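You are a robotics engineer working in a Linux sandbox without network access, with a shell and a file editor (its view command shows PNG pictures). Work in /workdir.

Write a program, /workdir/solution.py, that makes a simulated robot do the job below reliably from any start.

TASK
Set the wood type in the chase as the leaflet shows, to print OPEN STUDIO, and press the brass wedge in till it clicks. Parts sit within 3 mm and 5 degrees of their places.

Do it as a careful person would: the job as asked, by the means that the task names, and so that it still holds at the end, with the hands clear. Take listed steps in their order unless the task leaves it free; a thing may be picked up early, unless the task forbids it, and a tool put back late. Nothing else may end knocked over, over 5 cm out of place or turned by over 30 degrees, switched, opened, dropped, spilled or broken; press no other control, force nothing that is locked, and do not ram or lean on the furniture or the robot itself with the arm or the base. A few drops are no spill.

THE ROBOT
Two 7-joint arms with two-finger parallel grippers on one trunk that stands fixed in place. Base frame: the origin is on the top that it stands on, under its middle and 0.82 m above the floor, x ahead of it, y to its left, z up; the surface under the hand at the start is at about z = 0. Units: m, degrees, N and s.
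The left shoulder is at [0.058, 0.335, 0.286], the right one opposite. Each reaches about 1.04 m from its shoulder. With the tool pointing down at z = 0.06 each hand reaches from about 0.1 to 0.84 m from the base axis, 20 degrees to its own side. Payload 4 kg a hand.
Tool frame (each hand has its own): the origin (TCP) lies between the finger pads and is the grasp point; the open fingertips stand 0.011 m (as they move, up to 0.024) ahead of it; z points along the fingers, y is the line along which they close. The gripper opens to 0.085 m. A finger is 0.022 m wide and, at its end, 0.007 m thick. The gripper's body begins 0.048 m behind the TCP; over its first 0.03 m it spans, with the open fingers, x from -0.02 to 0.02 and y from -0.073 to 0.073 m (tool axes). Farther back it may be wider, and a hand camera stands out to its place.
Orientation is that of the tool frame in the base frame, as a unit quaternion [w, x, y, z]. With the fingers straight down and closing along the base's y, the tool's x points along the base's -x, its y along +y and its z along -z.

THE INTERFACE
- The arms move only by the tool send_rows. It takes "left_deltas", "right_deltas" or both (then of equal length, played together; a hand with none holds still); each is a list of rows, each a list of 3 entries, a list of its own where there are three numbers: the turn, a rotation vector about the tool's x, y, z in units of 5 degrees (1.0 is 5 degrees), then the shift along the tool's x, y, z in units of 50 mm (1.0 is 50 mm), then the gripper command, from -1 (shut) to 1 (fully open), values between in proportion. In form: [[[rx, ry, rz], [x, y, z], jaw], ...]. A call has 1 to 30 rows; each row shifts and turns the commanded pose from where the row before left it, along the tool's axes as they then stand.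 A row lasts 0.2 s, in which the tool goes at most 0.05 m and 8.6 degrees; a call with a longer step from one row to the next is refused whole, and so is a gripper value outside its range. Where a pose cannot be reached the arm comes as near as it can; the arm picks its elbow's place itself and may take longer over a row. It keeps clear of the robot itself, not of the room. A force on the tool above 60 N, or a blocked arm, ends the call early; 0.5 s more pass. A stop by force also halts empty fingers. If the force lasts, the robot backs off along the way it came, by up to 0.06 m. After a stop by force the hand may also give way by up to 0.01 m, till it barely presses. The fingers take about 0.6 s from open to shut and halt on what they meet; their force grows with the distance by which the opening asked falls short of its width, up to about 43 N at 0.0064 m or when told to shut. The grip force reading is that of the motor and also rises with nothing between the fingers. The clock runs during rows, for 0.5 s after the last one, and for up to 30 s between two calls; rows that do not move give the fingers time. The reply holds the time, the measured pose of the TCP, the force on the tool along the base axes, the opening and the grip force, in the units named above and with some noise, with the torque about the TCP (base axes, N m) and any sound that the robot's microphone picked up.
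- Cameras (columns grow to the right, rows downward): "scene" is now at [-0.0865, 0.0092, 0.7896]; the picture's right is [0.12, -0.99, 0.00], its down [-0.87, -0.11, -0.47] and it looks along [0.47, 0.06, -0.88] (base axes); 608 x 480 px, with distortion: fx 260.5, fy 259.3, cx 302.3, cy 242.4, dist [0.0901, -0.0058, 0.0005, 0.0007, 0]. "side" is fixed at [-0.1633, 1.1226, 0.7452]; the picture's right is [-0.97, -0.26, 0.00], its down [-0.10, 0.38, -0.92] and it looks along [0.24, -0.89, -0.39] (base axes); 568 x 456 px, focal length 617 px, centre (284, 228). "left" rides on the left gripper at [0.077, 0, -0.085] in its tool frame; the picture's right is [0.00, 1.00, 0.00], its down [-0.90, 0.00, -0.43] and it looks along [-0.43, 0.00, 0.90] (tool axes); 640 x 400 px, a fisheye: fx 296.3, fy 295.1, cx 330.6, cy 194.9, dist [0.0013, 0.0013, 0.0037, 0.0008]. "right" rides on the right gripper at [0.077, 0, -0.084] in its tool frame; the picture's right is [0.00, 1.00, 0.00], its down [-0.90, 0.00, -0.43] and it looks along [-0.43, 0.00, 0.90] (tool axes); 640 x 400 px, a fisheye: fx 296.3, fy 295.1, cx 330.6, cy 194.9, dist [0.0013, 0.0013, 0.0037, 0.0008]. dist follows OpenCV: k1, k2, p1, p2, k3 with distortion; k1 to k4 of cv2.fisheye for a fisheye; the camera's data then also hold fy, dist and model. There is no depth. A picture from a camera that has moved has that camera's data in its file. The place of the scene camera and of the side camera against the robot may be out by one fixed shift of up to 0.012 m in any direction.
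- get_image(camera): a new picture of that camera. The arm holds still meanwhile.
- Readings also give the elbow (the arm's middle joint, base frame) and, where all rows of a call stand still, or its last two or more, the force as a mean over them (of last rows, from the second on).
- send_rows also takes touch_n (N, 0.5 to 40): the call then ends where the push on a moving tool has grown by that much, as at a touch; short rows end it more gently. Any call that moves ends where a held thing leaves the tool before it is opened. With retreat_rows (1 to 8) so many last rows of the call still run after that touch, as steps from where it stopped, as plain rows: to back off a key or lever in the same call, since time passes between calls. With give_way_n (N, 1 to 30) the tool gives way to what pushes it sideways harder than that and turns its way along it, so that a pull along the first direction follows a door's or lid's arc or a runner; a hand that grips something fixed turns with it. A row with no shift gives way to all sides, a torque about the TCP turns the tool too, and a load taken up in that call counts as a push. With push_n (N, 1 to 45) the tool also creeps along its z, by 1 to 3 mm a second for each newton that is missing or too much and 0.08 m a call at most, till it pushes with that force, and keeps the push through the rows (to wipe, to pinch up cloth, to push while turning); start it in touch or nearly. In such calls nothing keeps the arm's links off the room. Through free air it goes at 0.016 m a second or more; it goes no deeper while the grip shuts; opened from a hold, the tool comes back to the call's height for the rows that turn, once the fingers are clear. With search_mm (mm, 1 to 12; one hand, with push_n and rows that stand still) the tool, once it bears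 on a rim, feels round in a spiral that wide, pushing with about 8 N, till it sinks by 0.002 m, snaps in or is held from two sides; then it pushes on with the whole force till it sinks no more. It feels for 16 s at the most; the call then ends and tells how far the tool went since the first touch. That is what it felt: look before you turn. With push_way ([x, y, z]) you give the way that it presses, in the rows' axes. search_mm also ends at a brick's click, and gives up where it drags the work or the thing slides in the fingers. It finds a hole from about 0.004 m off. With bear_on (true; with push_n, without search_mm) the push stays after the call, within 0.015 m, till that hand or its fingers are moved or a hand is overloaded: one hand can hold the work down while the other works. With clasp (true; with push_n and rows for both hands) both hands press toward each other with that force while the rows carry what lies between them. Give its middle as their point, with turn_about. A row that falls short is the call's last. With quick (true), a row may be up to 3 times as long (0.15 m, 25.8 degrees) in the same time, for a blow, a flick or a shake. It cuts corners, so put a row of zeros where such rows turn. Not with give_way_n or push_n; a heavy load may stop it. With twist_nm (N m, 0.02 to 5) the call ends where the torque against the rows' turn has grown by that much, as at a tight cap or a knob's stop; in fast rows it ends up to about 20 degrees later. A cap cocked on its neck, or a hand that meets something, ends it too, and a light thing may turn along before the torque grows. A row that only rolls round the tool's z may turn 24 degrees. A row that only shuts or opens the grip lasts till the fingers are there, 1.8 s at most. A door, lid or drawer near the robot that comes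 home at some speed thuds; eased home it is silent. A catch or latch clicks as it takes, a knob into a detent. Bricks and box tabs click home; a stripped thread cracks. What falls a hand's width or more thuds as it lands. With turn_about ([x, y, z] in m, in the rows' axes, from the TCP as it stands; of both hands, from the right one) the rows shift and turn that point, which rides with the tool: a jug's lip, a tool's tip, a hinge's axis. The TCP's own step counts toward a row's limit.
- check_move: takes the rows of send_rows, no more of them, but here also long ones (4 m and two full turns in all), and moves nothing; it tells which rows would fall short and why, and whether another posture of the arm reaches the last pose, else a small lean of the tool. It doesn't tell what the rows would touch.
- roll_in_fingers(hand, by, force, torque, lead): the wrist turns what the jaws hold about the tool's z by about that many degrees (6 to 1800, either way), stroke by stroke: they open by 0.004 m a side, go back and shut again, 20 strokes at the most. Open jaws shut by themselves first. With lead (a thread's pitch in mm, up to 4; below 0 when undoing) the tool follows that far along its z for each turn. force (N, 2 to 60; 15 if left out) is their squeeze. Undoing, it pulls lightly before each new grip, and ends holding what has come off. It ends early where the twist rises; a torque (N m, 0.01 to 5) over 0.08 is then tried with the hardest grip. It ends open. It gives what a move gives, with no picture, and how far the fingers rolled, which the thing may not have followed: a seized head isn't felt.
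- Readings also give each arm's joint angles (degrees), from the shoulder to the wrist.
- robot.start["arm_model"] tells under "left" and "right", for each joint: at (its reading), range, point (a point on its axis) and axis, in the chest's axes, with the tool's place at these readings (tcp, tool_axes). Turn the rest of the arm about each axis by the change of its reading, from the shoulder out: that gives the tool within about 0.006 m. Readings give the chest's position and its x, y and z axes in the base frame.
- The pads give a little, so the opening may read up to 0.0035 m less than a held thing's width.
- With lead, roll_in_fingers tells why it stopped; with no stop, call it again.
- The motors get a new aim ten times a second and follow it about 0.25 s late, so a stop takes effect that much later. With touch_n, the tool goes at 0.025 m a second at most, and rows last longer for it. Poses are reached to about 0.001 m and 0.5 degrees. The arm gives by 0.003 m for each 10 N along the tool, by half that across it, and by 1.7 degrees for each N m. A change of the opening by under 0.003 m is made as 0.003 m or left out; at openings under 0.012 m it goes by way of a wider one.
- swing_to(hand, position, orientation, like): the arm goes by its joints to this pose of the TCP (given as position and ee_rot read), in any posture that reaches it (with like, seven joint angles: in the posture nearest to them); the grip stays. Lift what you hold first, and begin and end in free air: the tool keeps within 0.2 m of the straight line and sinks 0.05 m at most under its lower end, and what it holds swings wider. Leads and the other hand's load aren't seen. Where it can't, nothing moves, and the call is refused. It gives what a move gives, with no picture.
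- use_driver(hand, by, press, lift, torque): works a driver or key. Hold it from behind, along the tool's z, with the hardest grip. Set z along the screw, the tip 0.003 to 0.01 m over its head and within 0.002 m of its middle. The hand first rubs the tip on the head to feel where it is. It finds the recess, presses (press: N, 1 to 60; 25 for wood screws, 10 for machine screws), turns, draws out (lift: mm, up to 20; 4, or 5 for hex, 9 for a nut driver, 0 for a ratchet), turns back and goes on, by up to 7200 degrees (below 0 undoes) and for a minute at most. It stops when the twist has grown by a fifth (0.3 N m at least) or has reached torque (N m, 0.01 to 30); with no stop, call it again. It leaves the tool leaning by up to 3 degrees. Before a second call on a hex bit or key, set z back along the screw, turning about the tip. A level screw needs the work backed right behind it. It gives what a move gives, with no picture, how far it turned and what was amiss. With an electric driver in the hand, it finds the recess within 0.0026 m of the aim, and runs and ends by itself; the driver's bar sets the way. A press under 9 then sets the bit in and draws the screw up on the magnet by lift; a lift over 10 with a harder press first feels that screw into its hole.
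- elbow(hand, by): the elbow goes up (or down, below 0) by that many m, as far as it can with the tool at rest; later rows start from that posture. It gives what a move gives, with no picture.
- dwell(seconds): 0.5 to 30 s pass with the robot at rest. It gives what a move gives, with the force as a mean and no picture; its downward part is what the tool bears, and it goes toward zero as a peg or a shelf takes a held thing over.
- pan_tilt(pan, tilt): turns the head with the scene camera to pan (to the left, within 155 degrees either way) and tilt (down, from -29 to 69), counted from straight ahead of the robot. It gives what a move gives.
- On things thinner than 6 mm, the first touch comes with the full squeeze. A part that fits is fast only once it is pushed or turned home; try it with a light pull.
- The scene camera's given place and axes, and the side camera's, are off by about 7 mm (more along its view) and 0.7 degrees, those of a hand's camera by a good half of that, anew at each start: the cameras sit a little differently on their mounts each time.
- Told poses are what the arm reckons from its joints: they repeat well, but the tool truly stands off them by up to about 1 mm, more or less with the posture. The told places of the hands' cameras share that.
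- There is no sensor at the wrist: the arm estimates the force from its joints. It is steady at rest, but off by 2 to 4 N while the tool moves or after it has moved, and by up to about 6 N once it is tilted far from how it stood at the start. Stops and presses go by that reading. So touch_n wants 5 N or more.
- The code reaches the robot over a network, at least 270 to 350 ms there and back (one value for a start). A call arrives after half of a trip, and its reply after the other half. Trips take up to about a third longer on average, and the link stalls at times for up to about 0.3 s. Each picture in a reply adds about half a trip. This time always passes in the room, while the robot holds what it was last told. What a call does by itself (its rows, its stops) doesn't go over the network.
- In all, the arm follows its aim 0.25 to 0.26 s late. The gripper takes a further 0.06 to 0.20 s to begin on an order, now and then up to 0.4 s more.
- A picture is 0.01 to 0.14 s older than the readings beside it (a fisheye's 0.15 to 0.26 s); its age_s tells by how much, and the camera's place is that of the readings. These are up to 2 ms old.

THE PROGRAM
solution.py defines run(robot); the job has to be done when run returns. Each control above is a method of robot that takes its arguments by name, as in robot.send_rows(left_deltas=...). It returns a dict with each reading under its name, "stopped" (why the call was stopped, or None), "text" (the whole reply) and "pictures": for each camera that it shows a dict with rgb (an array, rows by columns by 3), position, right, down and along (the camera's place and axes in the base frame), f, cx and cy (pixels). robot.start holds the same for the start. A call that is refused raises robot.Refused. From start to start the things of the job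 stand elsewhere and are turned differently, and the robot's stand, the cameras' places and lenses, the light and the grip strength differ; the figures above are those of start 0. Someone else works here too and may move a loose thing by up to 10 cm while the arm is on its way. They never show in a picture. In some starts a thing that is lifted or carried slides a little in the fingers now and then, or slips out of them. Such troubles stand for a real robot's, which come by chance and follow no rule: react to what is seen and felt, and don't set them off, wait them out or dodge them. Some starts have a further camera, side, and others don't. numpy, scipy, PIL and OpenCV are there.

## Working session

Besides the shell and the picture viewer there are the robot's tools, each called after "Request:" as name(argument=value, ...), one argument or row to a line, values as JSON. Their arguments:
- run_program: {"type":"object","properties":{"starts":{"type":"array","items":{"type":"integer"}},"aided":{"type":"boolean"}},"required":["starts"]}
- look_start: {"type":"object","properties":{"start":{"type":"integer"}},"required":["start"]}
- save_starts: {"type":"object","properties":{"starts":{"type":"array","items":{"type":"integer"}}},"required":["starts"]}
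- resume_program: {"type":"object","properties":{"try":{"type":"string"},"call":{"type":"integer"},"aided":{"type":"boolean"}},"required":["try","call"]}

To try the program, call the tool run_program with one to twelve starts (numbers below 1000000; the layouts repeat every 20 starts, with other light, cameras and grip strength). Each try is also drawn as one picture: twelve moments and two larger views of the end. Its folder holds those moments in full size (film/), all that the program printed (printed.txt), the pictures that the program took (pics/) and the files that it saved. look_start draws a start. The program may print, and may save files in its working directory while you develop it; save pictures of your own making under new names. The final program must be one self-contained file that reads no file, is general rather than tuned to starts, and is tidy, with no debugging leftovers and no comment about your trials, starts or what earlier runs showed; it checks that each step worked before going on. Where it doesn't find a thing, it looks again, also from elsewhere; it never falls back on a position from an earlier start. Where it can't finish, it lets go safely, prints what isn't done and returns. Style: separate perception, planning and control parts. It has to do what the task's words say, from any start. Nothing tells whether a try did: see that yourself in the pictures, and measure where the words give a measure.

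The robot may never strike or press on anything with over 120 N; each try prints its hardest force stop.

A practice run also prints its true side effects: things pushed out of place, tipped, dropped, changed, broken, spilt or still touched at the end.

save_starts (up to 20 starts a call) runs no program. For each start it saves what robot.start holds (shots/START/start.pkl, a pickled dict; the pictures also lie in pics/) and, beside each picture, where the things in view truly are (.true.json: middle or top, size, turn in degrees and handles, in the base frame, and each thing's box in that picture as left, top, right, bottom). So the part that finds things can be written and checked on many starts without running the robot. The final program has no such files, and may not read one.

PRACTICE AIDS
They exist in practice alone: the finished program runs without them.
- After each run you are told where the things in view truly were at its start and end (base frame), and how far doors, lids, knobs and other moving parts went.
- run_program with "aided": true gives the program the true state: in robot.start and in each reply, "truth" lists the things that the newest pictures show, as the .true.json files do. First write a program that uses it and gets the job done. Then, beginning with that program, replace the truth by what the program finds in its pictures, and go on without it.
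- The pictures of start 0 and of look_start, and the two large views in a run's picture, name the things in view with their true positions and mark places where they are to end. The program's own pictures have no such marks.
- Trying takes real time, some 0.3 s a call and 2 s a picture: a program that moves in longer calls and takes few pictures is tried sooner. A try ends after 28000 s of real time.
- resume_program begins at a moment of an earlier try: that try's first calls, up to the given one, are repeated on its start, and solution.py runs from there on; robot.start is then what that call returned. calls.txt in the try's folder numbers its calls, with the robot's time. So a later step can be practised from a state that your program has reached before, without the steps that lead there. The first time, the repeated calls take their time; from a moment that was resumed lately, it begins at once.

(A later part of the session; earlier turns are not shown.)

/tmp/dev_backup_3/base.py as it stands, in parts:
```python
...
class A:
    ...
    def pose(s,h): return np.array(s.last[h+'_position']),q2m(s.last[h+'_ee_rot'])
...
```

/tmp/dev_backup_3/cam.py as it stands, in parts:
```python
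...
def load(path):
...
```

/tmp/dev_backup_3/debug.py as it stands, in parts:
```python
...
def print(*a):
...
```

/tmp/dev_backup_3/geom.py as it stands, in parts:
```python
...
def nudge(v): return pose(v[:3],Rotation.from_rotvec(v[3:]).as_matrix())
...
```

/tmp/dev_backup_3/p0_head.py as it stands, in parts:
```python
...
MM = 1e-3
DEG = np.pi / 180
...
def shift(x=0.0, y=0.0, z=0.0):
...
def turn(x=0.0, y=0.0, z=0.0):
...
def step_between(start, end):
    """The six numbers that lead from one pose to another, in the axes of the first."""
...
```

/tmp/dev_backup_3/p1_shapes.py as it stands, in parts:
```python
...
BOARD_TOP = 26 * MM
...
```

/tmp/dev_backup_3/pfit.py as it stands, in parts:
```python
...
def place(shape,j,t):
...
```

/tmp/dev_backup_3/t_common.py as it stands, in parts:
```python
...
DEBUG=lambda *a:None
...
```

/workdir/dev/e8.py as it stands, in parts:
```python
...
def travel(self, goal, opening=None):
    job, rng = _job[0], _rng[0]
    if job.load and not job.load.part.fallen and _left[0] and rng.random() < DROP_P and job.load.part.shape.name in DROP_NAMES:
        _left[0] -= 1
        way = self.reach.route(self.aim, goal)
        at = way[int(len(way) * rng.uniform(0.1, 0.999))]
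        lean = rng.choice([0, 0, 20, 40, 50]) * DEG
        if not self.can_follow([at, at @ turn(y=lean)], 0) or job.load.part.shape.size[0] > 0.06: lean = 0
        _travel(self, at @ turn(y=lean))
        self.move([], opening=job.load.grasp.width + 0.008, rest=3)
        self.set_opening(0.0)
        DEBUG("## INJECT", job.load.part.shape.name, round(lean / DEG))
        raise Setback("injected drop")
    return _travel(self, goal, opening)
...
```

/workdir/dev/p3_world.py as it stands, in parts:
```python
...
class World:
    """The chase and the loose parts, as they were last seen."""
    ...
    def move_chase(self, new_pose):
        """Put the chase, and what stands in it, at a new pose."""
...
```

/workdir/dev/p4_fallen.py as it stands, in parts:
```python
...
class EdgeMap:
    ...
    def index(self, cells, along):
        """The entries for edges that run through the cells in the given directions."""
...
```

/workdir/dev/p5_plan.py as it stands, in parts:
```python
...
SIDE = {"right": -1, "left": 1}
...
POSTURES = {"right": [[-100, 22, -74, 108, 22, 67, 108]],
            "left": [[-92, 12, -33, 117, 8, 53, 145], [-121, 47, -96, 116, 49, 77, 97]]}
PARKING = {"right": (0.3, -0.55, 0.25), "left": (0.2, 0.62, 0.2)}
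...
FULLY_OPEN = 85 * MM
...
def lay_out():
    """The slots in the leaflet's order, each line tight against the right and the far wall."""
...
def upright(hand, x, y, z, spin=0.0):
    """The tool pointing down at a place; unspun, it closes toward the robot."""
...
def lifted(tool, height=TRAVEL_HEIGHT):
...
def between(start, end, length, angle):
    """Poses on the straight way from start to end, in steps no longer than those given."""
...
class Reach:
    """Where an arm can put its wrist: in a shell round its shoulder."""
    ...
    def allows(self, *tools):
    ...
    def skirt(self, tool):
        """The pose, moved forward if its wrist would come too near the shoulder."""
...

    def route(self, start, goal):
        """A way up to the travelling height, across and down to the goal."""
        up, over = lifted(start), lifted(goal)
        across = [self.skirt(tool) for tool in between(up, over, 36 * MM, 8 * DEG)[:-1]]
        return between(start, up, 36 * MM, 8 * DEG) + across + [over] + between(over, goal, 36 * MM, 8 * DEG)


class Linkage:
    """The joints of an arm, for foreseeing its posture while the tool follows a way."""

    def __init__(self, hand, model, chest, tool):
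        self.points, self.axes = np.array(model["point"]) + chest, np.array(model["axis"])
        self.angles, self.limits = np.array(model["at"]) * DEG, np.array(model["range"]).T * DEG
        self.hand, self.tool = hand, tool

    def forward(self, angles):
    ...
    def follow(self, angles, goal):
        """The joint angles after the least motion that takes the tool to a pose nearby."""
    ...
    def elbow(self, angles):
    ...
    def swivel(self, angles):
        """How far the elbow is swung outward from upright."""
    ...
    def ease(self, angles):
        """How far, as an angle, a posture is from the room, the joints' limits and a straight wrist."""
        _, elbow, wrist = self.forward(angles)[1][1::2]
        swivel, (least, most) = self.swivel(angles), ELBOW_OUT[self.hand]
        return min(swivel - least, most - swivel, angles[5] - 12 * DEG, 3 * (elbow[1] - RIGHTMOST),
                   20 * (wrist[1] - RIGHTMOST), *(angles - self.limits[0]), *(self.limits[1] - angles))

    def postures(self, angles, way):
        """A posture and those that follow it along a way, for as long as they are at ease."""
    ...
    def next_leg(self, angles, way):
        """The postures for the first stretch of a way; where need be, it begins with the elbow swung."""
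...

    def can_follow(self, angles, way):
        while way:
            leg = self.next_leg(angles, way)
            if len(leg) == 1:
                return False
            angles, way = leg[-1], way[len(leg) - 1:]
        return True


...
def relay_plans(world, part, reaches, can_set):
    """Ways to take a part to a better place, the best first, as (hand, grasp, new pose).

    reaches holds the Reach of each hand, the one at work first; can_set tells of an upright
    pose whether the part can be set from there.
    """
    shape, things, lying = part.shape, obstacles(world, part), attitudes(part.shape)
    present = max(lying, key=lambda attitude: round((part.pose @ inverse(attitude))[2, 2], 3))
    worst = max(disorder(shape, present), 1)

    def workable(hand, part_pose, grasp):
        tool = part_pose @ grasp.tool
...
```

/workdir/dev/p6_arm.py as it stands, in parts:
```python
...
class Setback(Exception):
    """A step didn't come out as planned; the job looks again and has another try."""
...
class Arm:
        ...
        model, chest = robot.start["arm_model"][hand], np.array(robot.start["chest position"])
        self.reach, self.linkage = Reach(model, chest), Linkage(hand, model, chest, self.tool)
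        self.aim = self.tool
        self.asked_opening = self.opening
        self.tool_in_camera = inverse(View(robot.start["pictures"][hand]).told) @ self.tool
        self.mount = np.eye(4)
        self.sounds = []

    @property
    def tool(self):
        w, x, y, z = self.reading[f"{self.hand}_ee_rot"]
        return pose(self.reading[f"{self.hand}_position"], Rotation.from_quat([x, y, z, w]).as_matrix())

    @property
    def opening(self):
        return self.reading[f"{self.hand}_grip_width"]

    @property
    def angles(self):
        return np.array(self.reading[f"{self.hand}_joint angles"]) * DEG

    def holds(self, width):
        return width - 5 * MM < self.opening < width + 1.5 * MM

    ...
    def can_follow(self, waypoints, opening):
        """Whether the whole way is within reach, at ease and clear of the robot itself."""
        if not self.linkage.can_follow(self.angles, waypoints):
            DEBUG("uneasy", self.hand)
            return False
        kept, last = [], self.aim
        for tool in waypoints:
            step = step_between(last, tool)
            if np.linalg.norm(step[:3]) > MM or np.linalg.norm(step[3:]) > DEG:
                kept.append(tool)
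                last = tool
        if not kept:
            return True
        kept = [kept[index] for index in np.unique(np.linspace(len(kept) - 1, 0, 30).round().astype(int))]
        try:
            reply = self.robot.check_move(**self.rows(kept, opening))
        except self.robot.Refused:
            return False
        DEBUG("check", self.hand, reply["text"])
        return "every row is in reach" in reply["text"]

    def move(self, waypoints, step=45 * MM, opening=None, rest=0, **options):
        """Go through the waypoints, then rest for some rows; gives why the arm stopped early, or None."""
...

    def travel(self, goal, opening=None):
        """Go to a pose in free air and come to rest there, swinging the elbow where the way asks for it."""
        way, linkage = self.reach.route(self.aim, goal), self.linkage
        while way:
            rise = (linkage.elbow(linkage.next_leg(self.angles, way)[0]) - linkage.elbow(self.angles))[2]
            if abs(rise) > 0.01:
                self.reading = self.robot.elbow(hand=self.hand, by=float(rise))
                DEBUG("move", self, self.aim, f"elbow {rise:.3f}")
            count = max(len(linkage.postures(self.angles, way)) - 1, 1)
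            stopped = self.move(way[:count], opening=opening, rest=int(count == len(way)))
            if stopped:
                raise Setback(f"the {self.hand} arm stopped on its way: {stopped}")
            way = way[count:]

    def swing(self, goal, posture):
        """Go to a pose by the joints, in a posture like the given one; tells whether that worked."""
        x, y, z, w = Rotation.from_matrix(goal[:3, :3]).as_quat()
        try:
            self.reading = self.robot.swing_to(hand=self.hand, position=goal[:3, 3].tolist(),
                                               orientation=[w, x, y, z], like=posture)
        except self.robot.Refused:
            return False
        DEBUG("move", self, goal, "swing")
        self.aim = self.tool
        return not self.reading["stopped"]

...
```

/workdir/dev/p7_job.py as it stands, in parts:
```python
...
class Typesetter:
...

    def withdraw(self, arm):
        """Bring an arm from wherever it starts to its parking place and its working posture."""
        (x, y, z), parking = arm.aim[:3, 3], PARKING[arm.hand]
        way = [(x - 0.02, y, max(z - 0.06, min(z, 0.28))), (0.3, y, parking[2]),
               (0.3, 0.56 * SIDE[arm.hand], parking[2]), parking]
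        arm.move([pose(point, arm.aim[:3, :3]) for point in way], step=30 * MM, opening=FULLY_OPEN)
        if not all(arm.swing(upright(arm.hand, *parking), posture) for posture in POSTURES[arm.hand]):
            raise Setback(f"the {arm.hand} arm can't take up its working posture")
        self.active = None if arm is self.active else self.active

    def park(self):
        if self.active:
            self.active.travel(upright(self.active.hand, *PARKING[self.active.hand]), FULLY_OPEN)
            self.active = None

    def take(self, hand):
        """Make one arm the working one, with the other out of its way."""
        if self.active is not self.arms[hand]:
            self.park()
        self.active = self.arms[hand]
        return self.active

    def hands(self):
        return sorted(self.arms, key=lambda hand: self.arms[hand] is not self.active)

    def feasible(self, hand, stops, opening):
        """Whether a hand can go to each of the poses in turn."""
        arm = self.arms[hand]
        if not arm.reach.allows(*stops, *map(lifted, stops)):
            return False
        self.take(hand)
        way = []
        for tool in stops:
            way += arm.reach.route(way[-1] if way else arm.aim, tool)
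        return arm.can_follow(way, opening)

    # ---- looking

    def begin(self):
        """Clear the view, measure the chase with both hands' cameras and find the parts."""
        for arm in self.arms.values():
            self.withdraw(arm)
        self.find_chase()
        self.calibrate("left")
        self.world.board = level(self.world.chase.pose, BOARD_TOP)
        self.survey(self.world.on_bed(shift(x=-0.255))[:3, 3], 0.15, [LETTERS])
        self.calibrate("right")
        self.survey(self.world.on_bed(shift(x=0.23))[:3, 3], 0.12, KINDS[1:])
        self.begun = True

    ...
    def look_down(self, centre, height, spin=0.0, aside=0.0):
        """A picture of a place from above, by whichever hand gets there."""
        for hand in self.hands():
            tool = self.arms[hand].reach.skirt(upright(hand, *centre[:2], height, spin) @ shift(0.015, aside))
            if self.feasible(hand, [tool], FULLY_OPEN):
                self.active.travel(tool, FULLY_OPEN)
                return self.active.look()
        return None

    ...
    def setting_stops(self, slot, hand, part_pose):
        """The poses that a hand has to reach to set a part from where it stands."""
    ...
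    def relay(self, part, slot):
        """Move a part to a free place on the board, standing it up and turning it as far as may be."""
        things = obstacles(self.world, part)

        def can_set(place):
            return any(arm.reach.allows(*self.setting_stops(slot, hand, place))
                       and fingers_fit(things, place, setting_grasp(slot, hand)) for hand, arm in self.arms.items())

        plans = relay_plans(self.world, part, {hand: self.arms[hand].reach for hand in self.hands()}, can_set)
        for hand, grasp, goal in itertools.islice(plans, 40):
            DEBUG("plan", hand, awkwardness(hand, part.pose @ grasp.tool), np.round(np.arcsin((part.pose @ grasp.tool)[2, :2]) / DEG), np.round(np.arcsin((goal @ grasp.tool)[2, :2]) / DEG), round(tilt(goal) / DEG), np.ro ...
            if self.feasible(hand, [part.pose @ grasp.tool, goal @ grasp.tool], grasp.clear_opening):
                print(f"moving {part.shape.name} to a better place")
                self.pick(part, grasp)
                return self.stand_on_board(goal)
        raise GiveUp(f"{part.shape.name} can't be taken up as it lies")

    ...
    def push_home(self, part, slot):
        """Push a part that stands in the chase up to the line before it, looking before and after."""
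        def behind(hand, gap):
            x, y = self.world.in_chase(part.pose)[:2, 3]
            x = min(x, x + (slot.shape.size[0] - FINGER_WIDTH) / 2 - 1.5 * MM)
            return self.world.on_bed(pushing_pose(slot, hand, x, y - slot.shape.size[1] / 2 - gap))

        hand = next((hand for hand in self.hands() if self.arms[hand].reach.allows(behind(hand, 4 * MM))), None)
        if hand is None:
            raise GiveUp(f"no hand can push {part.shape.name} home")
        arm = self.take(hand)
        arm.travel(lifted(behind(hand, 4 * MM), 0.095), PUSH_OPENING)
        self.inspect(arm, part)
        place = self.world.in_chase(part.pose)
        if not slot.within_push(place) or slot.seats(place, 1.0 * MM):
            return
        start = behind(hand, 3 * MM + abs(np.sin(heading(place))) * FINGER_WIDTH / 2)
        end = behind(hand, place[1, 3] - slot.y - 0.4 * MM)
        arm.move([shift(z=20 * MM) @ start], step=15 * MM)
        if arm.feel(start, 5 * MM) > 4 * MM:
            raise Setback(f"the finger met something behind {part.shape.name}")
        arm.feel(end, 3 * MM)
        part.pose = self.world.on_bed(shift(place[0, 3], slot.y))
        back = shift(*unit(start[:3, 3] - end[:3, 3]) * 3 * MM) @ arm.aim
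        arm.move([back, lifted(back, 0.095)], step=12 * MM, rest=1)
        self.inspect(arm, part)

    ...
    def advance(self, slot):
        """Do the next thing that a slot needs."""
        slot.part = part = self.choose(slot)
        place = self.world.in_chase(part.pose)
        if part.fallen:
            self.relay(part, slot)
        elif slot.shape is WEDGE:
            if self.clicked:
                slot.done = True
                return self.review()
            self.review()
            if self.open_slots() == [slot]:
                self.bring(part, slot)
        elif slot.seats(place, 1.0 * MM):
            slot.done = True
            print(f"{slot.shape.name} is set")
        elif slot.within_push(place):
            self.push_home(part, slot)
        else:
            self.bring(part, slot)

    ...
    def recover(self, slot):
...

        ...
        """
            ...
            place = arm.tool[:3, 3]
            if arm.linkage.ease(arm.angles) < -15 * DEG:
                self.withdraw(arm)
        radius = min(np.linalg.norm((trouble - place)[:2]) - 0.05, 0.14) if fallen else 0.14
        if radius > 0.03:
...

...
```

```bash
cd /workdir/dev && cat > ed.py <<'E'
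def sub(f,old,new,n=1):
    s=open(f).read(); assert s.count(old)>=1,(f,old); open(f,'w').write(s.replace(old,new) if n==0 else s.replace(old,new,n))
def cut(f,a,b,new):
    s=open(f).read(); i=s.index(a); j=s.index(b,i) if b else len(s); open(f,'w').write(s[:i]+new+s[j:])
E
python3 - <<'E'
from ed import *
f='p5_plan.py'
cut(f,'    def route(self, start, goal):','class Linkage','''    def route(self, start, goal, other_way=False):
        """A way up to the travelling height, across and down to the goal; it may spin the other way round."""
        up, over = lifted(start), lifted(goal)
        halfway = up @ nudge(step_between(up, over) / 2)
        if other_way:
            halfway[:2, :3] *= -1
        across = between(up, halfway, 36 * MM, 8 * DEG) + between(halfway, over, 36 * MM, 8 * DEG)
        return [*between(start, up, 36 * MM, 8 * DEG), *map(self.skirt, across[:-1]), over,
                *between(over, goal, 36 * MM, 8 * DEG)]


''')
sub(f,"angles[5] - 12 * DEG","angles[5] - 21 * DEG")
cut(f,'    def can_follow(self, angles, way):','# =====','''    def arrival(self, angles, way):
        """The posture at the end of a way, or None if that can't be followed at ease."""
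        while way:
            leg = self.next_leg(angles, way)
            if len(leg) == 1:
                return None
            angles, way = leg[-1], way[len(leg) - 1:]
        return angles


''')
f='p6_arm.py'
sub(f,'''    def holds(self, width):''','''    @property
    def astray(self):
        """Whether the elbow has swung inward or the wrist has flipped; only a swing by the joints mends that."""
        return min(self.linkage.swivel(self.angles), self.angles[5]) < 3 * DEG

    def holds(self, width):''')
cut(f,'    def can_follow(self','        kept, last = [], self.aim','''    def plan(self, angles, start, goal):
        """A way from one pose to another, and the posture at its end; that is None if no way is at ease."""
        ways = [self.reach.route(start, goal)]
        if np.linalg.norm(step_between(start, goal)[3:]) > 120 * DEG:
            ways.append(self.reach.route(start, goal, other_way=True))
        for way in ways:
            arrival = angles if self.astray else self.linkage.arrival(angles, way)
            if arrival is not None:
                return way, arrival
        return ways[0], None

    def can_visit(self, stops, opening):
        """Whether the way to each of the poses in turn is within reach, at ease and clear of the robot itself."""
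        waypoints, angles = [], self.angles
        for start, goal in zip([self.aim, *stops], stops):
            way, angles = self.plan(angles, start, goal)
            if angles is None:
                DEBUG("uneasy", self.hand)
                return False
            waypoints += way
''')
cut(f,'    def travel(self','    def swing(','''    def travel(self, goal, opening=None):
        """Go to a pose in free air and come to rest there."""
        way = self.plan(self.angles, self.aim, goal)[0]
        while way:
            count = len(way) if self.astray else self.mind_elbow(way)
            stopped = self.move(way[:count], opening=opening, rest=int(count == len(way)))
            if stopped:
                raise Setback(f"the {self.hand} arm stopped on its way: {stopped}")
            way = way[count:]

    def mind_elbow(self, way):
        """Swing the elbow if the way asks for it; gives how many of its poses may then follow."""
        wanted = self.linkage.next_leg(self.angles, way)[0]
        rise = (self.linkage.elbow(wanted) - self.linkage.elbow(self.angles))[2]
        if abs(rise) > 0.01:
            self.reading = self.robot.elbow(hand=self.hand, by=float(rise))
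            DEBUG("move", self, self.aim, f"elbow {rise:.3f}")
        return max(len(self.linkage.postures(self.angles, way)) - 1, 1)

''')
f='p7_job.py'
cut(f,'    def withdraw(self','    # ---- looking','''    def withdraw(self, arm):
        """Bring an arm from wherever it starts to its parking place and its working posture."""
        (x, y, z), parking = arm.aim[:3, 3], PARKING[arm.hand]
        way = [(x - 0.02, y, max(z - 0.06, min(z, 0.28))), (0.3, y, parking[2]),
               (0.3, 0.55 * SIDE[arm.hand], parking[2]), parking]
        arm.move([pose(point, arm.aim[:3, :3]) for point in way], step=30 * MM, opening=FULLY_OPEN)
        if not all(arm.swing(upright(arm.hand, *parking), posture) for posture in POSTURES[arm.hand]):
            raise Setback(f"the {arm.hand} arm can't take up its working posture")

    def park(self):
        if self.active:
            arm, parking = self.active, upright(self.active.hand, *PARKING[self.active.hand])
            arm.travel(parking, FULLY_OPEN)
            if arm.astray:
                arm.swing(parking, POSTURES[arm.hand][-1])
            self.active = None

    def take(self, hand):
        """Make one arm the working one, with the other out of its way."""
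        if self.active is not self.arms[hand]:
            self.park()
        self.active = self.arms[hand]
        return self.active

    def hands(self, place):
        """Both hands, first the one at work unless it would have to reach far across to the place."""
        return sorted(self.arms, key=lambda hand: (SIDE[hand] * place[1] < -0.2, self.arms[hand] is not self.active))

    def feasible(self, hand, stops, opening):
        """Whether a hand can go to each of the poses in turn."""
        return self.arms[hand].reach.allows(*stops, *map(lifted, stops)) and self.take(hand).can_visit(stops, opening)

''')
sub(f,'''        for hand in self.hands():
            tool = self.arms[hand].reach.skirt(''','''        for hand in self.hands(centre):
            tool = self.arms[hand].reach.skirt(''')
sub(f,'''        for hand in self.hands():
            grasp = setting_grasp''','''        for hand in self.hands(part.middle):
            grasp = setting_grasp''')
sub(f,'''        plans = relay_plans(self.world, part, {hand: self.arms[hand].reach for hand in self.hands()}, can_set)
        for hand, grasp, goal in itertools.islice(plans, 40):''','''        reaches = {hand: self.arms[hand].reach for hand in self.hands(part.middle)}
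        for hand, grasp, goal in itertools.islice(relay_plans(self.world, part, reaches, can_set), 40):''')
sub(f,'''        hand = next((hand for hand in self.hands() if self.arms[hand].reach.allows(behind(hand, 4 * MM))), None)
''','''        hand = next((hand for hand in self.hands(part.middle)
                     if self.arms[hand].reach.allows(behind(hand, 4 * MM))), None)
''')
sub(f,'''            if arm.linkage.ease(arm.angles) < -15 * DEG:
                self.withdraw(arm)
''','')
sub(f,'''        """Do the next thing that a slot needs."""
''','''        """Do the next thing that a slot needs."""
        if self.active and self.active.astray:
            self.park()
''')
sub(f,'''        for arm in self.arms.values():
            self.withdraw(arm)
''','''        self.park()
        for arm in self.arms.values():
            self.withdraw(arm)
''')
sub('p5_plan.py','the one at work first; can_set','the preferred one first; can_set')
sub('e8.py','self.can_follow([at, at @ turn(y=lean)], 0)','self.can_visit([at @ turn(y=lean)], 0)')
E
grep -n "hands()" p*.py; ./build.sh
cat > t25.py <<'E'
from t_common import *
import re
class J(Typesetter):
    def __init__(s,w): s.world=w; s.slots=lay_out()
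class A(Arm):
    astray=False
    def __init__(s,st,hand):
        s.hand=hand; s.reading=st; m,c=st['arm_model'][hand],np.array(st['chest position']); s.reach,s.linkage=Reach(m,c),Linkage(hand,m,c,s.tool)
        s.aim=upright(hand,*PARKING[hand]); s.q=s.linkage.follow(np.array(POSTURES[hand][-1])*DEG,s.aim)
for n in map(int,sys.argv[1:]):
    st=pickle.load(open(f'/workdir/shots/{n}/start.pkl','rb')); T=[t for f in glob.glob(f'/workdir/shots/{n}/pics/*.true.json') for t in json.load(open(f))['things'] if t['name']=='type chase'][0]
    w=World(); w.move_chase(shift(*T['centre'][:2],BOARD_TOP)@turn(z=T['yaw']*DEG)); w.board=w.chase.pose; j=J(w); out=f"{n} {T['centre'][:2]} "
    for hand in ('right','left'):
        a=A(st,hand); out+=' '+hand+' '
        for slot in j.slots:
            j.neighbour_edge=lambda s: s.x+s.shape.size[0]/2
            stops=j.setting_stops(slot,hand,w.board@shift(-SIDE[hand]*(0.25 if slot.alone else 0.145),0))
            if not a.reach.allows(*stops,*map(lifted,stops)): out+='-'; continue
            q=a.q
            for k,(s,g) in enumerate(zip([a.aim,*stops],stops)):
                way,q=a.plan(q,s,g)
                if q is None: break
            out+='+' if q is not None else str(k)
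    print(out,flush=True)
E
nproc; for r in "0 1 2 3 4" "5 6 7 8 9" "10 11 12 13 14" "15 16 17 18 19"; do python3 t25.py $r & done; wait
```

```text
2
5 [0.28, 0.088]  right +++++++++++++ left +++++-+++++--
15 [0.271, 0.0]  right +++++-++++++- left +++++-++++++-
10 [0.297, 0.056]  right +++++++++++++ left ++++++++++++-
0 [0.29, -0.013]  right +++++-++++++- left +++++++++++++
1 [0.292, 0.147]  right +++++++++++++ left -------------
6 [0.292, -0.002]  right +++++++++++++ left ++++++++++++-
16 [0.296, 0.1]  right +++++++++++++ left +++++-+++++--
11 [0.271, 0.0]  right +++++-++++++- left +++++-++++++-
2 [0.281, 0.081]  right +++++++++++++ left +++++-+++++--
7 [0.27, 0.052]  right +++++++++++++ left +++++-++++++-
17 [0.31, -0.013]  right +++++++++++++ left +++++++++++++
12 [0.3, 0.088]  right +++++++++++++ left +++++-+++++--
8 [0.255, 0.131]  right +++++++++++++ left -------------
3 [0.298, -0.072]  right +++++++++++++ left +++++++++++++
9 [0.252, 0.097]  right +++++++++++++ left -------------
18 [0.293, 0.005]  right +++++++++++++ left +++++-++++++-
13 [0.306, 0.026]  right +++++++++++++ left +++++++++++++
4 [0.273, 0.004]  right +++++-++++++- left +++++-++++++-
19 [0.268, 0.043]  right ++++++++++++- left +++++-++++++-
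14 [0.305, 0.043]  right +++++++++++++ left +++++++++++++
```

```bash
cd /workdir/dev; wc -l p[0-9]_*.py debug.py e8.py; ls /workdir/runs | tail -5; cat build.sh; cat brief.sh
```

```text
    86 p0_head.py
   157 p1_shapes.py
   298 p2_vision.py
   242 p3_world.py
   169 p4_fallen.py
   400 p5_plan.py
   173 p6_arm.py
   482 p7_job.py
    37 debug.py
    24 e8.py
  2068 total
017_start29
018_start101
018_start112
018_start29
019_start101
#!/bin/bash
cd /workdir/dev
if [ "$1" = final ]; then cat p[0-9]_*.py | grep -v '^ *DEBUG(' > ../solution.py; else cat p[0-9]_*.py debug.py > ../solution.py; fi
python3 -c "import sys; sys.dont_write_bytecode=True; sys.path.insert(0,'/workdir'); import solution"
#!/bin/bash
# only the unusual lines of a run
for d in "$@"; do echo "=== $d leant:$(grep -c leant $d/debug.txt) $(grep -o "heard': '[a-z ]*" $d/debug.txt | cut -c10- | tr '\n' ' ')"; grep '^##\|^held.* #[1-9]' $d/debug.txt | grep -v ' is set$' | cut -c1-170 | sed 's/ to a place within better reach//' | tr '\n' '|'; echo; done
```

```bash
cd /workdir/dev; cat p7_job.py
```

```text
# ======================================================================================
# Control: the job
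# ======================================================================================

@dataclass
class Load:
    """A part in the fingers, with the grasp and the pose that it was taken from."""
    part: Body
    grasp: Grasp
    origin: np.ndarray


class Typesetter:
    TRIES = 24          # steps that may be spent on one slot

    def __init__(self, robot):
        self.robot = robot
        self.arms = {hand: Arm(robot, hand) for hand in ("right", "left")}
        self.world = World()
        self.slots = lay_out()
        self.active = None
        self.load = None
        self.begun = False
        self.clicked = False

    # ---- the arms' turns

    def withdraw(self, arm):
        """Bring an arm from wherever it starts to its parking place and its working posture."""
        (x, y, z), parking = arm.aim[:3, 3], PARKING[arm.hand]
        way = [(x - 0.02, y, max(z - 0.06, min(z, 0.28))), (0.3, y, parking[2]),
               (0.3, 0.55 * SIDE[arm.hand], parking[2]), parking]
        arm.move([pose(point, arm.aim[:3, :3]) for point in way], step=30 * MM, opening=FULLY_OPEN)
        if not all(arm.swing(upright(arm.hand, *parking), posture) for posture in POSTURES[arm.hand]):
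            raise Setback(f"the {arm.hand} arm can't take up its working posture")

    def park(self):
        if self.active:
            arm, parking = self.active, upright(self.active.hand, *PARKING[self.active.hand])
            arm.travel(parking, FULLY_OPEN)
            if arm.astray:
                arm.swing(parking, POSTURES[arm.hand][-1])
            self.active = None

    def take(self, hand):
        """Make one arm the working one, with the other out of its way."""
        if self.active is not self.arms[hand]:
            self.park()
        self.active = self.arms[hand]
        return self.active

    def hands(self, place):
        """Both hands, first the one at work unless it would have to reach far across to the place."""
        return sorted(self.arms, key=lambda hand: (SIDE[hand] * place[1] < -0.2, self.arms[hand] is not self.active))

    def feasible(self, hand, stops, opening):
        """Whether a hand can go to each of the poses in turn."""
        return self.arms[hand].reach.allows(*stops, *map(lifted, stops)) and self.take(hand).can_visit(stops, opening)

    # ---- looking

    def begin(self):
        """Clear the view, measure the chase with both hands' cameras and find the parts."""
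        self.park()
        for arm in self.arms.values():
            self.withdraw(arm)
        self.find_chase()
        self.calibrate("left")
        self.world.board = level(self.world.chase.pose, BOARD_TOP)
        self.survey(self.world.on_bed(shift(x=-0.255))[:3, 3], 0.15, [LETTERS])
        self.calibrate("right")
        self.survey(self.world.on_bed(shift(x=0.23))[:3, 3], 0.12, KINDS[1:])
        self.begun = True

    def find_chase(self):
        """Find the chase roughly with the head's camera, turning the head if need be."""
        self.park()
        for aim in (None, (0, 62), (25, 62), (-25, 62)):
            if aim:
                self.robot.pan_tilt(pan=aim[0], tilt=aim[1])
            view = View(self.robot.get_image(camera="scene")["pictures"]["scene"])
            if self.world.find_chase(view, (0.3, 0.03), 0.33):
                return
        raise GiveUp("the chase is not to be seen")

    def calibrate(self, hand):
        """Learn how a hand's camera sits, and just where the chase is, from three sides."""
        for _ in range(3):
            arm, views = self.take(hand), []
            for spin, height in ((0, 0.17), (60 * DEG, 0.13), (-60 * DEG, 0.13)):
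                tool = arm.reach.skirt(upright(hand, *self.world.chase.pose[:2, 3], height, spin) @ shift(x=-0.03))
                if self.feasible(hand, [tool], FULLY_OPEN):
                    arm.travel(tool, FULLY_OPEN)
                    views.append(arm.look())
            if len(views) > 1 and self.world.find_chase(views[0], self.world.chase.pose[:2, 3], 0.12):
                mount, chase, support = fit_mount(views, self.world.chase, [])
                DEBUG("mount", hand, mount, chase, support)
                if support > 0.6:
                    arm.mount = mount
                    self.world.move_chase(chase.pose)
                    return
            self.find_chase()
        raise GiveUp("the chase can't be measured with the hand's camera")

    def look_down(self, centre, height, spin=0.0, aside=0.0):
        """A picture of a place from above, by whichever hand gets there."""
        for hand in self.hands(centre):
            tool = self.arms[hand].reach.skirt(upright(hand, *centre[:2], height, spin) @ shift(0.015, aside))
            if self.feasible(hand, [tool], FULLY_OPEN):
                self.active.travel(tool, FULLY_OPEN)
                return self.active.look()
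        return None

    def survey(self, centre, radius, kinds=KINDS, height=0.22, spin=0.0):
        """Search the board round a place; loose parts that are no longer there are forgotten."""
        view = self.look_down(centre, height, spin)
        if view is None:
            return
        if np.linalg.norm(centre[:2] - self.world.chase.pose[:2, 3]) < 0.15:
            self.follow_chase(view)
        fixed = [slot.part for slot in self.slots if slot.done]
        for kind in kinds:
            known = [part for part in self.world.near(centre, radius) if part.shape in kind and view.shows(part)]
            found = self.world.scan(view, kind, centre, radius)
            for part in known:
                if part not in found and part not in fixed:
                    self.world.forget(part)

    def hunt(self, shape, place, near=False):
        """Search round a place for a part that may lie any way up, then from close by; tells whether it is found."""
        rounds = [(0.12, [(0.21, 65 * DEG), (0.23, 0), (0.21, -65 * DEG)])] if not near else []
        rounds += [(0.03, [(0.15, -80 * DEG, -0.08), (0.15, -45 * DEG), (0.15, 45 * DEG), (0.15, 80 * DEG, 0.08)])]
        count = self.world.count(shape)
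        for radius, stances in rounds:
            views = [view for view in (self.look_down(place, *stance) for stance in stances) if view]
            if len(views) < 2:
                return False
            self.world.refresh(views[1], self.world.near(place, 0.15))
            part = find_fallen(self.world, views, shape, place, radius) if self.world.count(shape) <= count else None
            if part is None or not part.fallen:
                return part is not None or self.world.count(shape) > count
            place = part.middle
        print(f"{shape.name} lies tilted by {tilt(part.pose) / DEG:.0f} degrees")
        self.world.parts.append(part)
        return True

    def follow_chase(self, view):
        """Bring the model of the chase up to date, searching for it if it has been moved."""
        if not self.world.track_chase(view):
            if not self.world.find_chase(view, self.world.chase.pose[:2, 3], 0.13):
                self.find_chase()
            self.world.track_chase(view)

    def confirm(self, view, part):
        """Refit a part to a near view; it is struck from the model if it isn't there."""
        if part not in self.world.scan(view, family(part.shape), part.middle, 15 * MM):
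            self.world.forget(part)
            raise Setback(f"{part.shape.name} is not where it was")

    def inspect(self, arm, part):
        """Measure the chase, a part that has just come into it, and the others."""
        view = arm.look()
        if not self.world.track_chase(view):
            raise Setback("the chase is not where it was")
        self.confirm(view, part)
        self.world.refit(view, [other for other in self.world.contents() if other is not part])
        DEBUG("inspect", part, self.world.in_chase(part.pose))

    def review(self):
        """Look at all that has been set; a slot whose part isn't in its place is no longer done."""
        unseen = [slot.part for slot in self.slots if slot.done]
        for x, height, spin in ((0, 0.14, 0), (0.03, 0.17, 40 * DEG), (-0.03, 0.17, -40 * DEG)):
            view = self.look_down(self.world.on_bed(shift(x))[:3, 3], height, spin) if unseen else None
            if view is not None:
                self.follow_chase(view)
                seen = self.world.refit(view, unseen)
                unseen = [part for part in unseen if part not in seen]
        for slot in self.slots:
            if slot.done and (slot.part in unseen or not slot.seats(self.world.in_chase(slot.part.pose), 2.3 * MM)):
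                print(f"{slot.shape.name} is no longer in its place")
                slot.done = False
        for part in unseen:
            self.world.forget(part)

    def choose(self, slot):
        """The part for a slot, a fallen or a near one first; the board is searched if the model has none."""
        places = [self.world.on_bed(shift(x))[:3, 3] for x in (0, -0.24, 0.24)]
        searches = [functools.partial(self.survey, place, 0.2, KINDS, height, spin)
                    for height, spin in ((0.22, 0), (0.19, 50 * DEG)) for place in places]
        searches += [functools.partial(self.hunt, slot.shape, self.world.on_bed(shift(x))[:3, 3])
                     for x in (0, -0.17, -0.32, 0.17, 0.32)]
        while True:
            used = [other.part for other in self.slots if other is not slot and other.done]
            spare = [part for part in self.world.parts if part.shape is slot.shape and part not in used]
            if spare:
                return max(spare, key=lambda part: (part.fallen, self.world.holds(part.middle), part is slot.part,
                                                    part.middle[0]))
            if not searches:
                raise GiveUp(f"{slot.shape.name} is not to be found")
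            searches.pop(0)()

    # ---- moving parts

    def neighbour_edge(self, slot):
        """Where the line so far ends on its left, on the bed."""
        before = [other.part for other in self.slots if other.done and other.y == slot.y and other.x > slot.x]
        return min([self.world.in_chase(part.pose)[0, 3] - part.shape.size[0] / 2 for part in before],
                   default=INSIDE[0] / 2)

    def setting_stops(self, slot, hand, part_pose):
        """The poses that a hand has to reach to set a part from where it stands."""
        grasp = setting_grasp(slot, hand)
        target = self.world.on_bed(setting_path(slot, self.neighbour_edge(slot))[-1])
        stops = [part_pose @ grasp.tool, target @ grasp.tool]
        if slot.shape is not WEDGE:
            near = slot.y - slot.shape.size[1] / 2 - STAND_OFF - 4 * MM
            stops.append(self.world.on_bed(pushing_pose(slot, hand, slot.x, near)))
        return stops

    def bring(self, part, slot):
        """Stand a part in the chase if a hand can do so from where it is, else move it to a better place."""
        things = obstacles(self.world, part)
        for hand in self.hands(part.middle):
            grasp = setting_grasp(slot, hand)
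            if (fingers_fit(things, part.pose, grasp)
                    and self.feasible(hand, self.setting_stops(slot, hand, part.pose), grasp.clear_opening)):
                self.pick(part, grasp)
                return self.stand_in_chase(slot)
        return self.relay(part, slot)

    def relay(self, part, slot):
        """Move a part to a free place on the board, standing it up and turning it as far as may be."""
        things = obstacles(self.world, part)

        def can_set(place):
            return any(arm.reach.allows(*self.setting_stops(slot, hand, place))
                       and fingers_fit(things, place, setting_grasp(slot, hand)) for hand, arm in self.arms.items())

        reaches = {hand: self.arms[hand].reach for hand in self.hands(part.middle)}
        for hand, grasp, goal in itertools.islice(relay_plans(self.world, part, reaches, can_set), 40):
            DEBUG("plan", hand, awkwardness(hand, part.pose @ grasp.tool), np.round(np.arcsin((part.pose @ grasp.tool)[2, :2]) / DEG), np.round(np.arcsin((goal @ grasp.tool)[2, :2]) / DEG), round(tilt(goal) / DEG), np.round(goal[:3, 3] * 1e3))
            if self.feasible(hand, [part.pose @ grasp.tool, goal @ grasp.tool], grasp.clear_opening):
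                print(f"moving {part.shape.name} to a better place")
                self.pick(part, grasp)
                return self.stand_on_board(goal)
        raise GiveUp(f"{part.shape.name} can't be taken up as it lies")

    def pick(self, part, grasp):
        """Look at a part from just above, take it and lift it."""
        arm, origin, extra = self.active, part.pose, FALLEN_HEADROOM * part.fallen
        arm.travel(lifted(origin @ grasp.tool, TRAVEL_HEIGHT + extra), max(grasp.clear_opening, 64 * MM))
        if not part.fallen:
            self.confirm(arm.look(), part)
            change = step_between(origin, part.pose)
            if np.linalg.norm(change[:2]) > 8 * MM or abs(change[5]) > 8 * DEG:
                raise Setback(f"{part.shape.name} has been moved")
            origin = level(part.pose, part.pose[2, 3])
        tool = origin @ grasp.tool
        arm.move([shift(z=26 * MM + extra) @ tool], step=15 * MM, opening=grasp.clear_opening, rest=1)
        if arm.feel(tool, 5 * MM) > 4 * MM:
            raise Setback(f"the fingers met something beside {part.shape.name}")
        arm.set_opening(0.0)
        self.world.forget(part)
        if not arm.holds(grasp.width):
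            arm.set_opening(grasp.clear_opening)
            raise Setback(f"the fingers missed {part.shape.name}")
        self.load = Load(part, grasp, origin)
        arm.rise(max(TRAVEL_HEIGHT, arm.aim[2, 3] + extra) + extra)
        self.check_hold()

    def check_hold(self):
        if not self.active.holds(self.load.grasp.width):
            raise Setback(f"{self.load.part.shape.name} slipped in the fingers")

    def look_at_load(self):
        """Measure how the part sits in the fingers; gives the view."""
        self.check_hold()
        view, part, grasp = self.active.look(), self.load.part, self.load.grasp
        grasp.tool = fit_held(view, part.shape, grasp.tool)
        part.pose = view.tool @ inverse(grasp.tool)
        return view

    def lower_to(self, place):
        """Let the part that is held down onto a place; tells whether it got there."""
        goal = place @ self.load.grasp.tool
        self.active.move([shift(z=26 * MM + FALLEN_HEADROOM * self.load.part.fallen) @ goal], step=15 * MM)
        return self.active.feel(shift(z=-0.5 * MM) @ goal, 5 * MM) < 9 * MM

    def release(self, opening):
        arm, part = self.active, self.load.part
        part.pose = arm.tool @ inverse(self.load.grasp.tool)
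        arm.set_opening(opening)
        self.load = None
        if not part.fallen:
            self.world.register(part)
        arm.rise(arm.aim[2, 3] + 22 * MM + FALLEN_HEADROOM * part.fallen, 8 * MM)

    def stand_on_board(self, place):
        """Put the part that is held down at a place; one that had fallen is looked at afresh."""
        arm, part, grasp = self.active, self.load.part, self.load.grasp
        arm.travel(lifted(place @ grasp.tool, arm.aim[2, 3]))
        if not part.fallen:
            self.look_at_load()
        arrived = self.lower_to(place)
        self.check_hold()
        if not arrived:
            raise Setback(f"{part.shape.name} met something on the board")
        self.release(grasp.clear_opening)
        if part.fallen and not self.hunt(part.shape, part.middle, near=True):
            raise Setback(f"{part.shape.name} is not where it was put")

    def stand_in_chase(self, slot):
        """Stand the part that is held just short of its place; the wedge is pressed home at once."""
        arm, part, grasp = self.active, self.load.part, self.load.grasp
        above, *steps = setting_path(slot, self.neighbour_edge(slot))
        arm.travel(lifted(self.world.on_bed(above) @ grasp.tool))
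        if not self.world.track_chase(self.look_at_load(), [part]):
            raise Setback("the chase is not where it was")
        arm.sounds.clear()
        arm.move([self.world.on_bed(above) @ grasp.tool], step=10 * MM, rest=1)
        for place in steps:
            tight = place is steps[-1] and (slot.alone or slot.last)
            asides = np.outer((0, 1.4, -1.4, 2.8, -2.8) if tight else (0,), grasp.tool[:2, 0]) * MM
            if not any(self.ease_to(shift(*aside) @ place) for aside in asides):
                raise Setback(f"{part.shape.name} met something on its way into the chase")
        if slot.shape is WEDGE:
            self.press_till_click()
        self.release(grasp.width + (8 if slot.shape is WEDGE else 3) * MM)

    def ease_to(self, place):
        """Take the part that is held to a pose on the bed; if it is stopped short, it comes back."""
        arm, before = self.active, self.active.aim
        goal = self.world.on_bed(place) @ self.load.grasp.tool
        if before[2, 3] > goal[2, 3] + 5 * MM and np.linalg.norm((goal - before)[:2, 3]) > MM:
            arm.move([lifted(goal, before[2, 3])], step=4 * MM, rest=1)
        way_left = arm.feel(goal)
        self.check_hold()
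        if way_left < (6 * MM if self.load.part.shape is WEDGE else 4 * MM):
            return True
        arm.move([before], step=5 * MM)
        return False

    def press_till_click(self):
        for force in (26, 35, 44, None):
            self.clicked = any(word in sound for sound in self.active.sounds for word in ("click", "snap"))
            if self.clicked or force is None:
                return
            self.active.press(force)

    def push_home(self, part, slot):
        """Push a part that stands in the chase up to the line before it, looking before and after."""
        def behind(hand, gap):
            x, y = self.world.in_chase(part.pose)[:2, 3]
            x = min(x, x + (slot.shape.size[0] - FINGER_WIDTH) / 2 - 1.5 * MM)
            return self.world.on_bed(pushing_pose(slot, hand, x, y - slot.shape.size[1] / 2 - gap))

        hand = next((hand for hand in self.hands(part.middle)
                     if self.arms[hand].reach.allows(behind(hand, 4 * MM))), None)
        if hand is None:
            raise GiveUp(f"no hand can push {part.shape.name} home")
        arm = self.take(hand)
        arm.travel(lifted(behind(hand, 4 * MM), 0.095), PUSH_OPENING)
        self.inspect(arm, part)
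        place = self.world.in_chase(part.pose)
        if not slot.within_push(place) or slot.seats(place, 1.0 * MM):
            return
        start = behind(hand, 3 * MM + abs(np.sin(heading(place))) * FINGER_WIDTH / 2)
        end = behind(hand, place[1, 3] - slot.y - 0.4 * MM)
        arm.move([shift(z=20 * MM) @ start], step=15 * MM)
        if arm.feel(start, 5 * MM) > 4 * MM:
            raise Setback(f"the finger met something behind {part.shape.name}")
        arm.feel(end, 3 * MM)
        part.pose = self.world.on_bed(shift(place[0, 3], slot.y))
        back = shift(*unit(start[:3, 3] - end[:3, 3]) * 3 * MM) @ arm.aim
        arm.move([back, lifted(back, 0.095)], step=12 * MM, rest=1)
        self.inspect(arm, part)

    # ---- the order of work

    def advance(self, slot):
        """Do the next thing that a slot needs."""
        if self.active and self.active.astray:
            self.park()
        slot.part = part = self.choose(slot)
        place = self.world.in_chase(part.pose)
        if part.fallen:
            self.relay(part, slot)
        elif slot.shape is WEDGE:
            if self.clicked:
                slot.done = True
                return self.review()
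            self.review()
            if self.open_slots() == [slot]:
                self.bring(part, slot)
        elif slot.seats(place, 1.0 * MM):
            slot.done = True
            print(f"{slot.shape.name} is set")
        elif slot.within_push(place):
            self.push_home(part, slot)
        else:
            self.bring(part, slot)

    def free_hand(self):
        """Lift the working hand clear and put back what it still holds; tells whether it had lost that."""
        arm, load = self.active, self.load
        arm.rise(TRAVEL_HEIGHT + FALLEN_HEADROOM)
        if load and arm.opening > 3 * MM:
            arm.travel(lifted(load.origin @ load.grasp.tool, arm.aim[2, 3]))
            self.lower_to(load.origin)
        lost = load is not None and arm.opening <= 3 * MM
        if load and not lost:
            self.release(load.grasp.clear_opening)
        self.load = None
        return lost

    def recover(self, slot):
        """Free the hand, look round the place where things went wrong, and account for the slot's part.

        The search for upright parts is kept away from one that may have fallen.
        """
        arm, fallen = self.active, slot.part is not None and slot.part.fallen
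        trouble = place = (arm.tool if arm else self.world.chase.pose)[:3, 3]
        if arm:
            if self.free_hand():
                print(f"{slot.shape.name} has slipped out of the fingers")
                fallen = True
            place = arm.tool[:3, 3]
        radius = min(np.linalg.norm((trouble - place)[:2]) - 0.05, 0.14) if fallen else 0.14
        if radius > 0.03:
            self.survey(trouble, radius)
        self.world.parts = [part for part in self.world.parts if not part.fallen]
        needed = sum(other.shape is slot.shape for other in self.slots)
        if self.world.count(slot.shape) < needed and self.hunt(slot.shape, place):
            return
        if np.linalg.norm(trouble[:2] - self.world.chase.pose[:2, 3]) < 0.13:
            self.review()

    def open_slots(self):
        """The slots that are still to be filled, or whose part has been lost from sight."""
        for slot in self.slots:
            slot.done = slot.done and slot.part in self.world.parts
        return [slot for slot in self.slots if not slot.done]

    def work(self):
        troubled = None
        while self.open_slots():
            slot = troubled or self.open_slots()[0]
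            slot.steps += 1
            if slot.steps > self.TRIES:
                raise GiveUp(f"{slot.shape.name} would not go into its place")
            try:
                if not self.begun:
                    self.begin()
                elif troubled:
                    self.recover(slot)
                else:
                    self.advance(slot)
                troubled = None
            except Setback as setback:
                print(f"another try: {setback}")
                troubled = slot

    def leave(self):
        """Put down whatever is held and take the hands away."""
        for _ in range(3):
            try:
                if self.load:
                    self.free_hand()
                return self.park()
            except (Setback, self.robot.Refused) as reason:
                print(f"trouble in taking the hands away: {reason}")


def run(robot):
    job = Typesetter(robot)
    try:
        job.work()
        print("OPEN STUDIO is set and the wedge has clicked home")
    except (GiveUp, Setback, robot.Refused) as reason:
        missing = ", ".join(slot.shape.name for slot in job.open_slots())
        print(f"not done, because {reason}; still to be set: {missing}")
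    job.leave()
```

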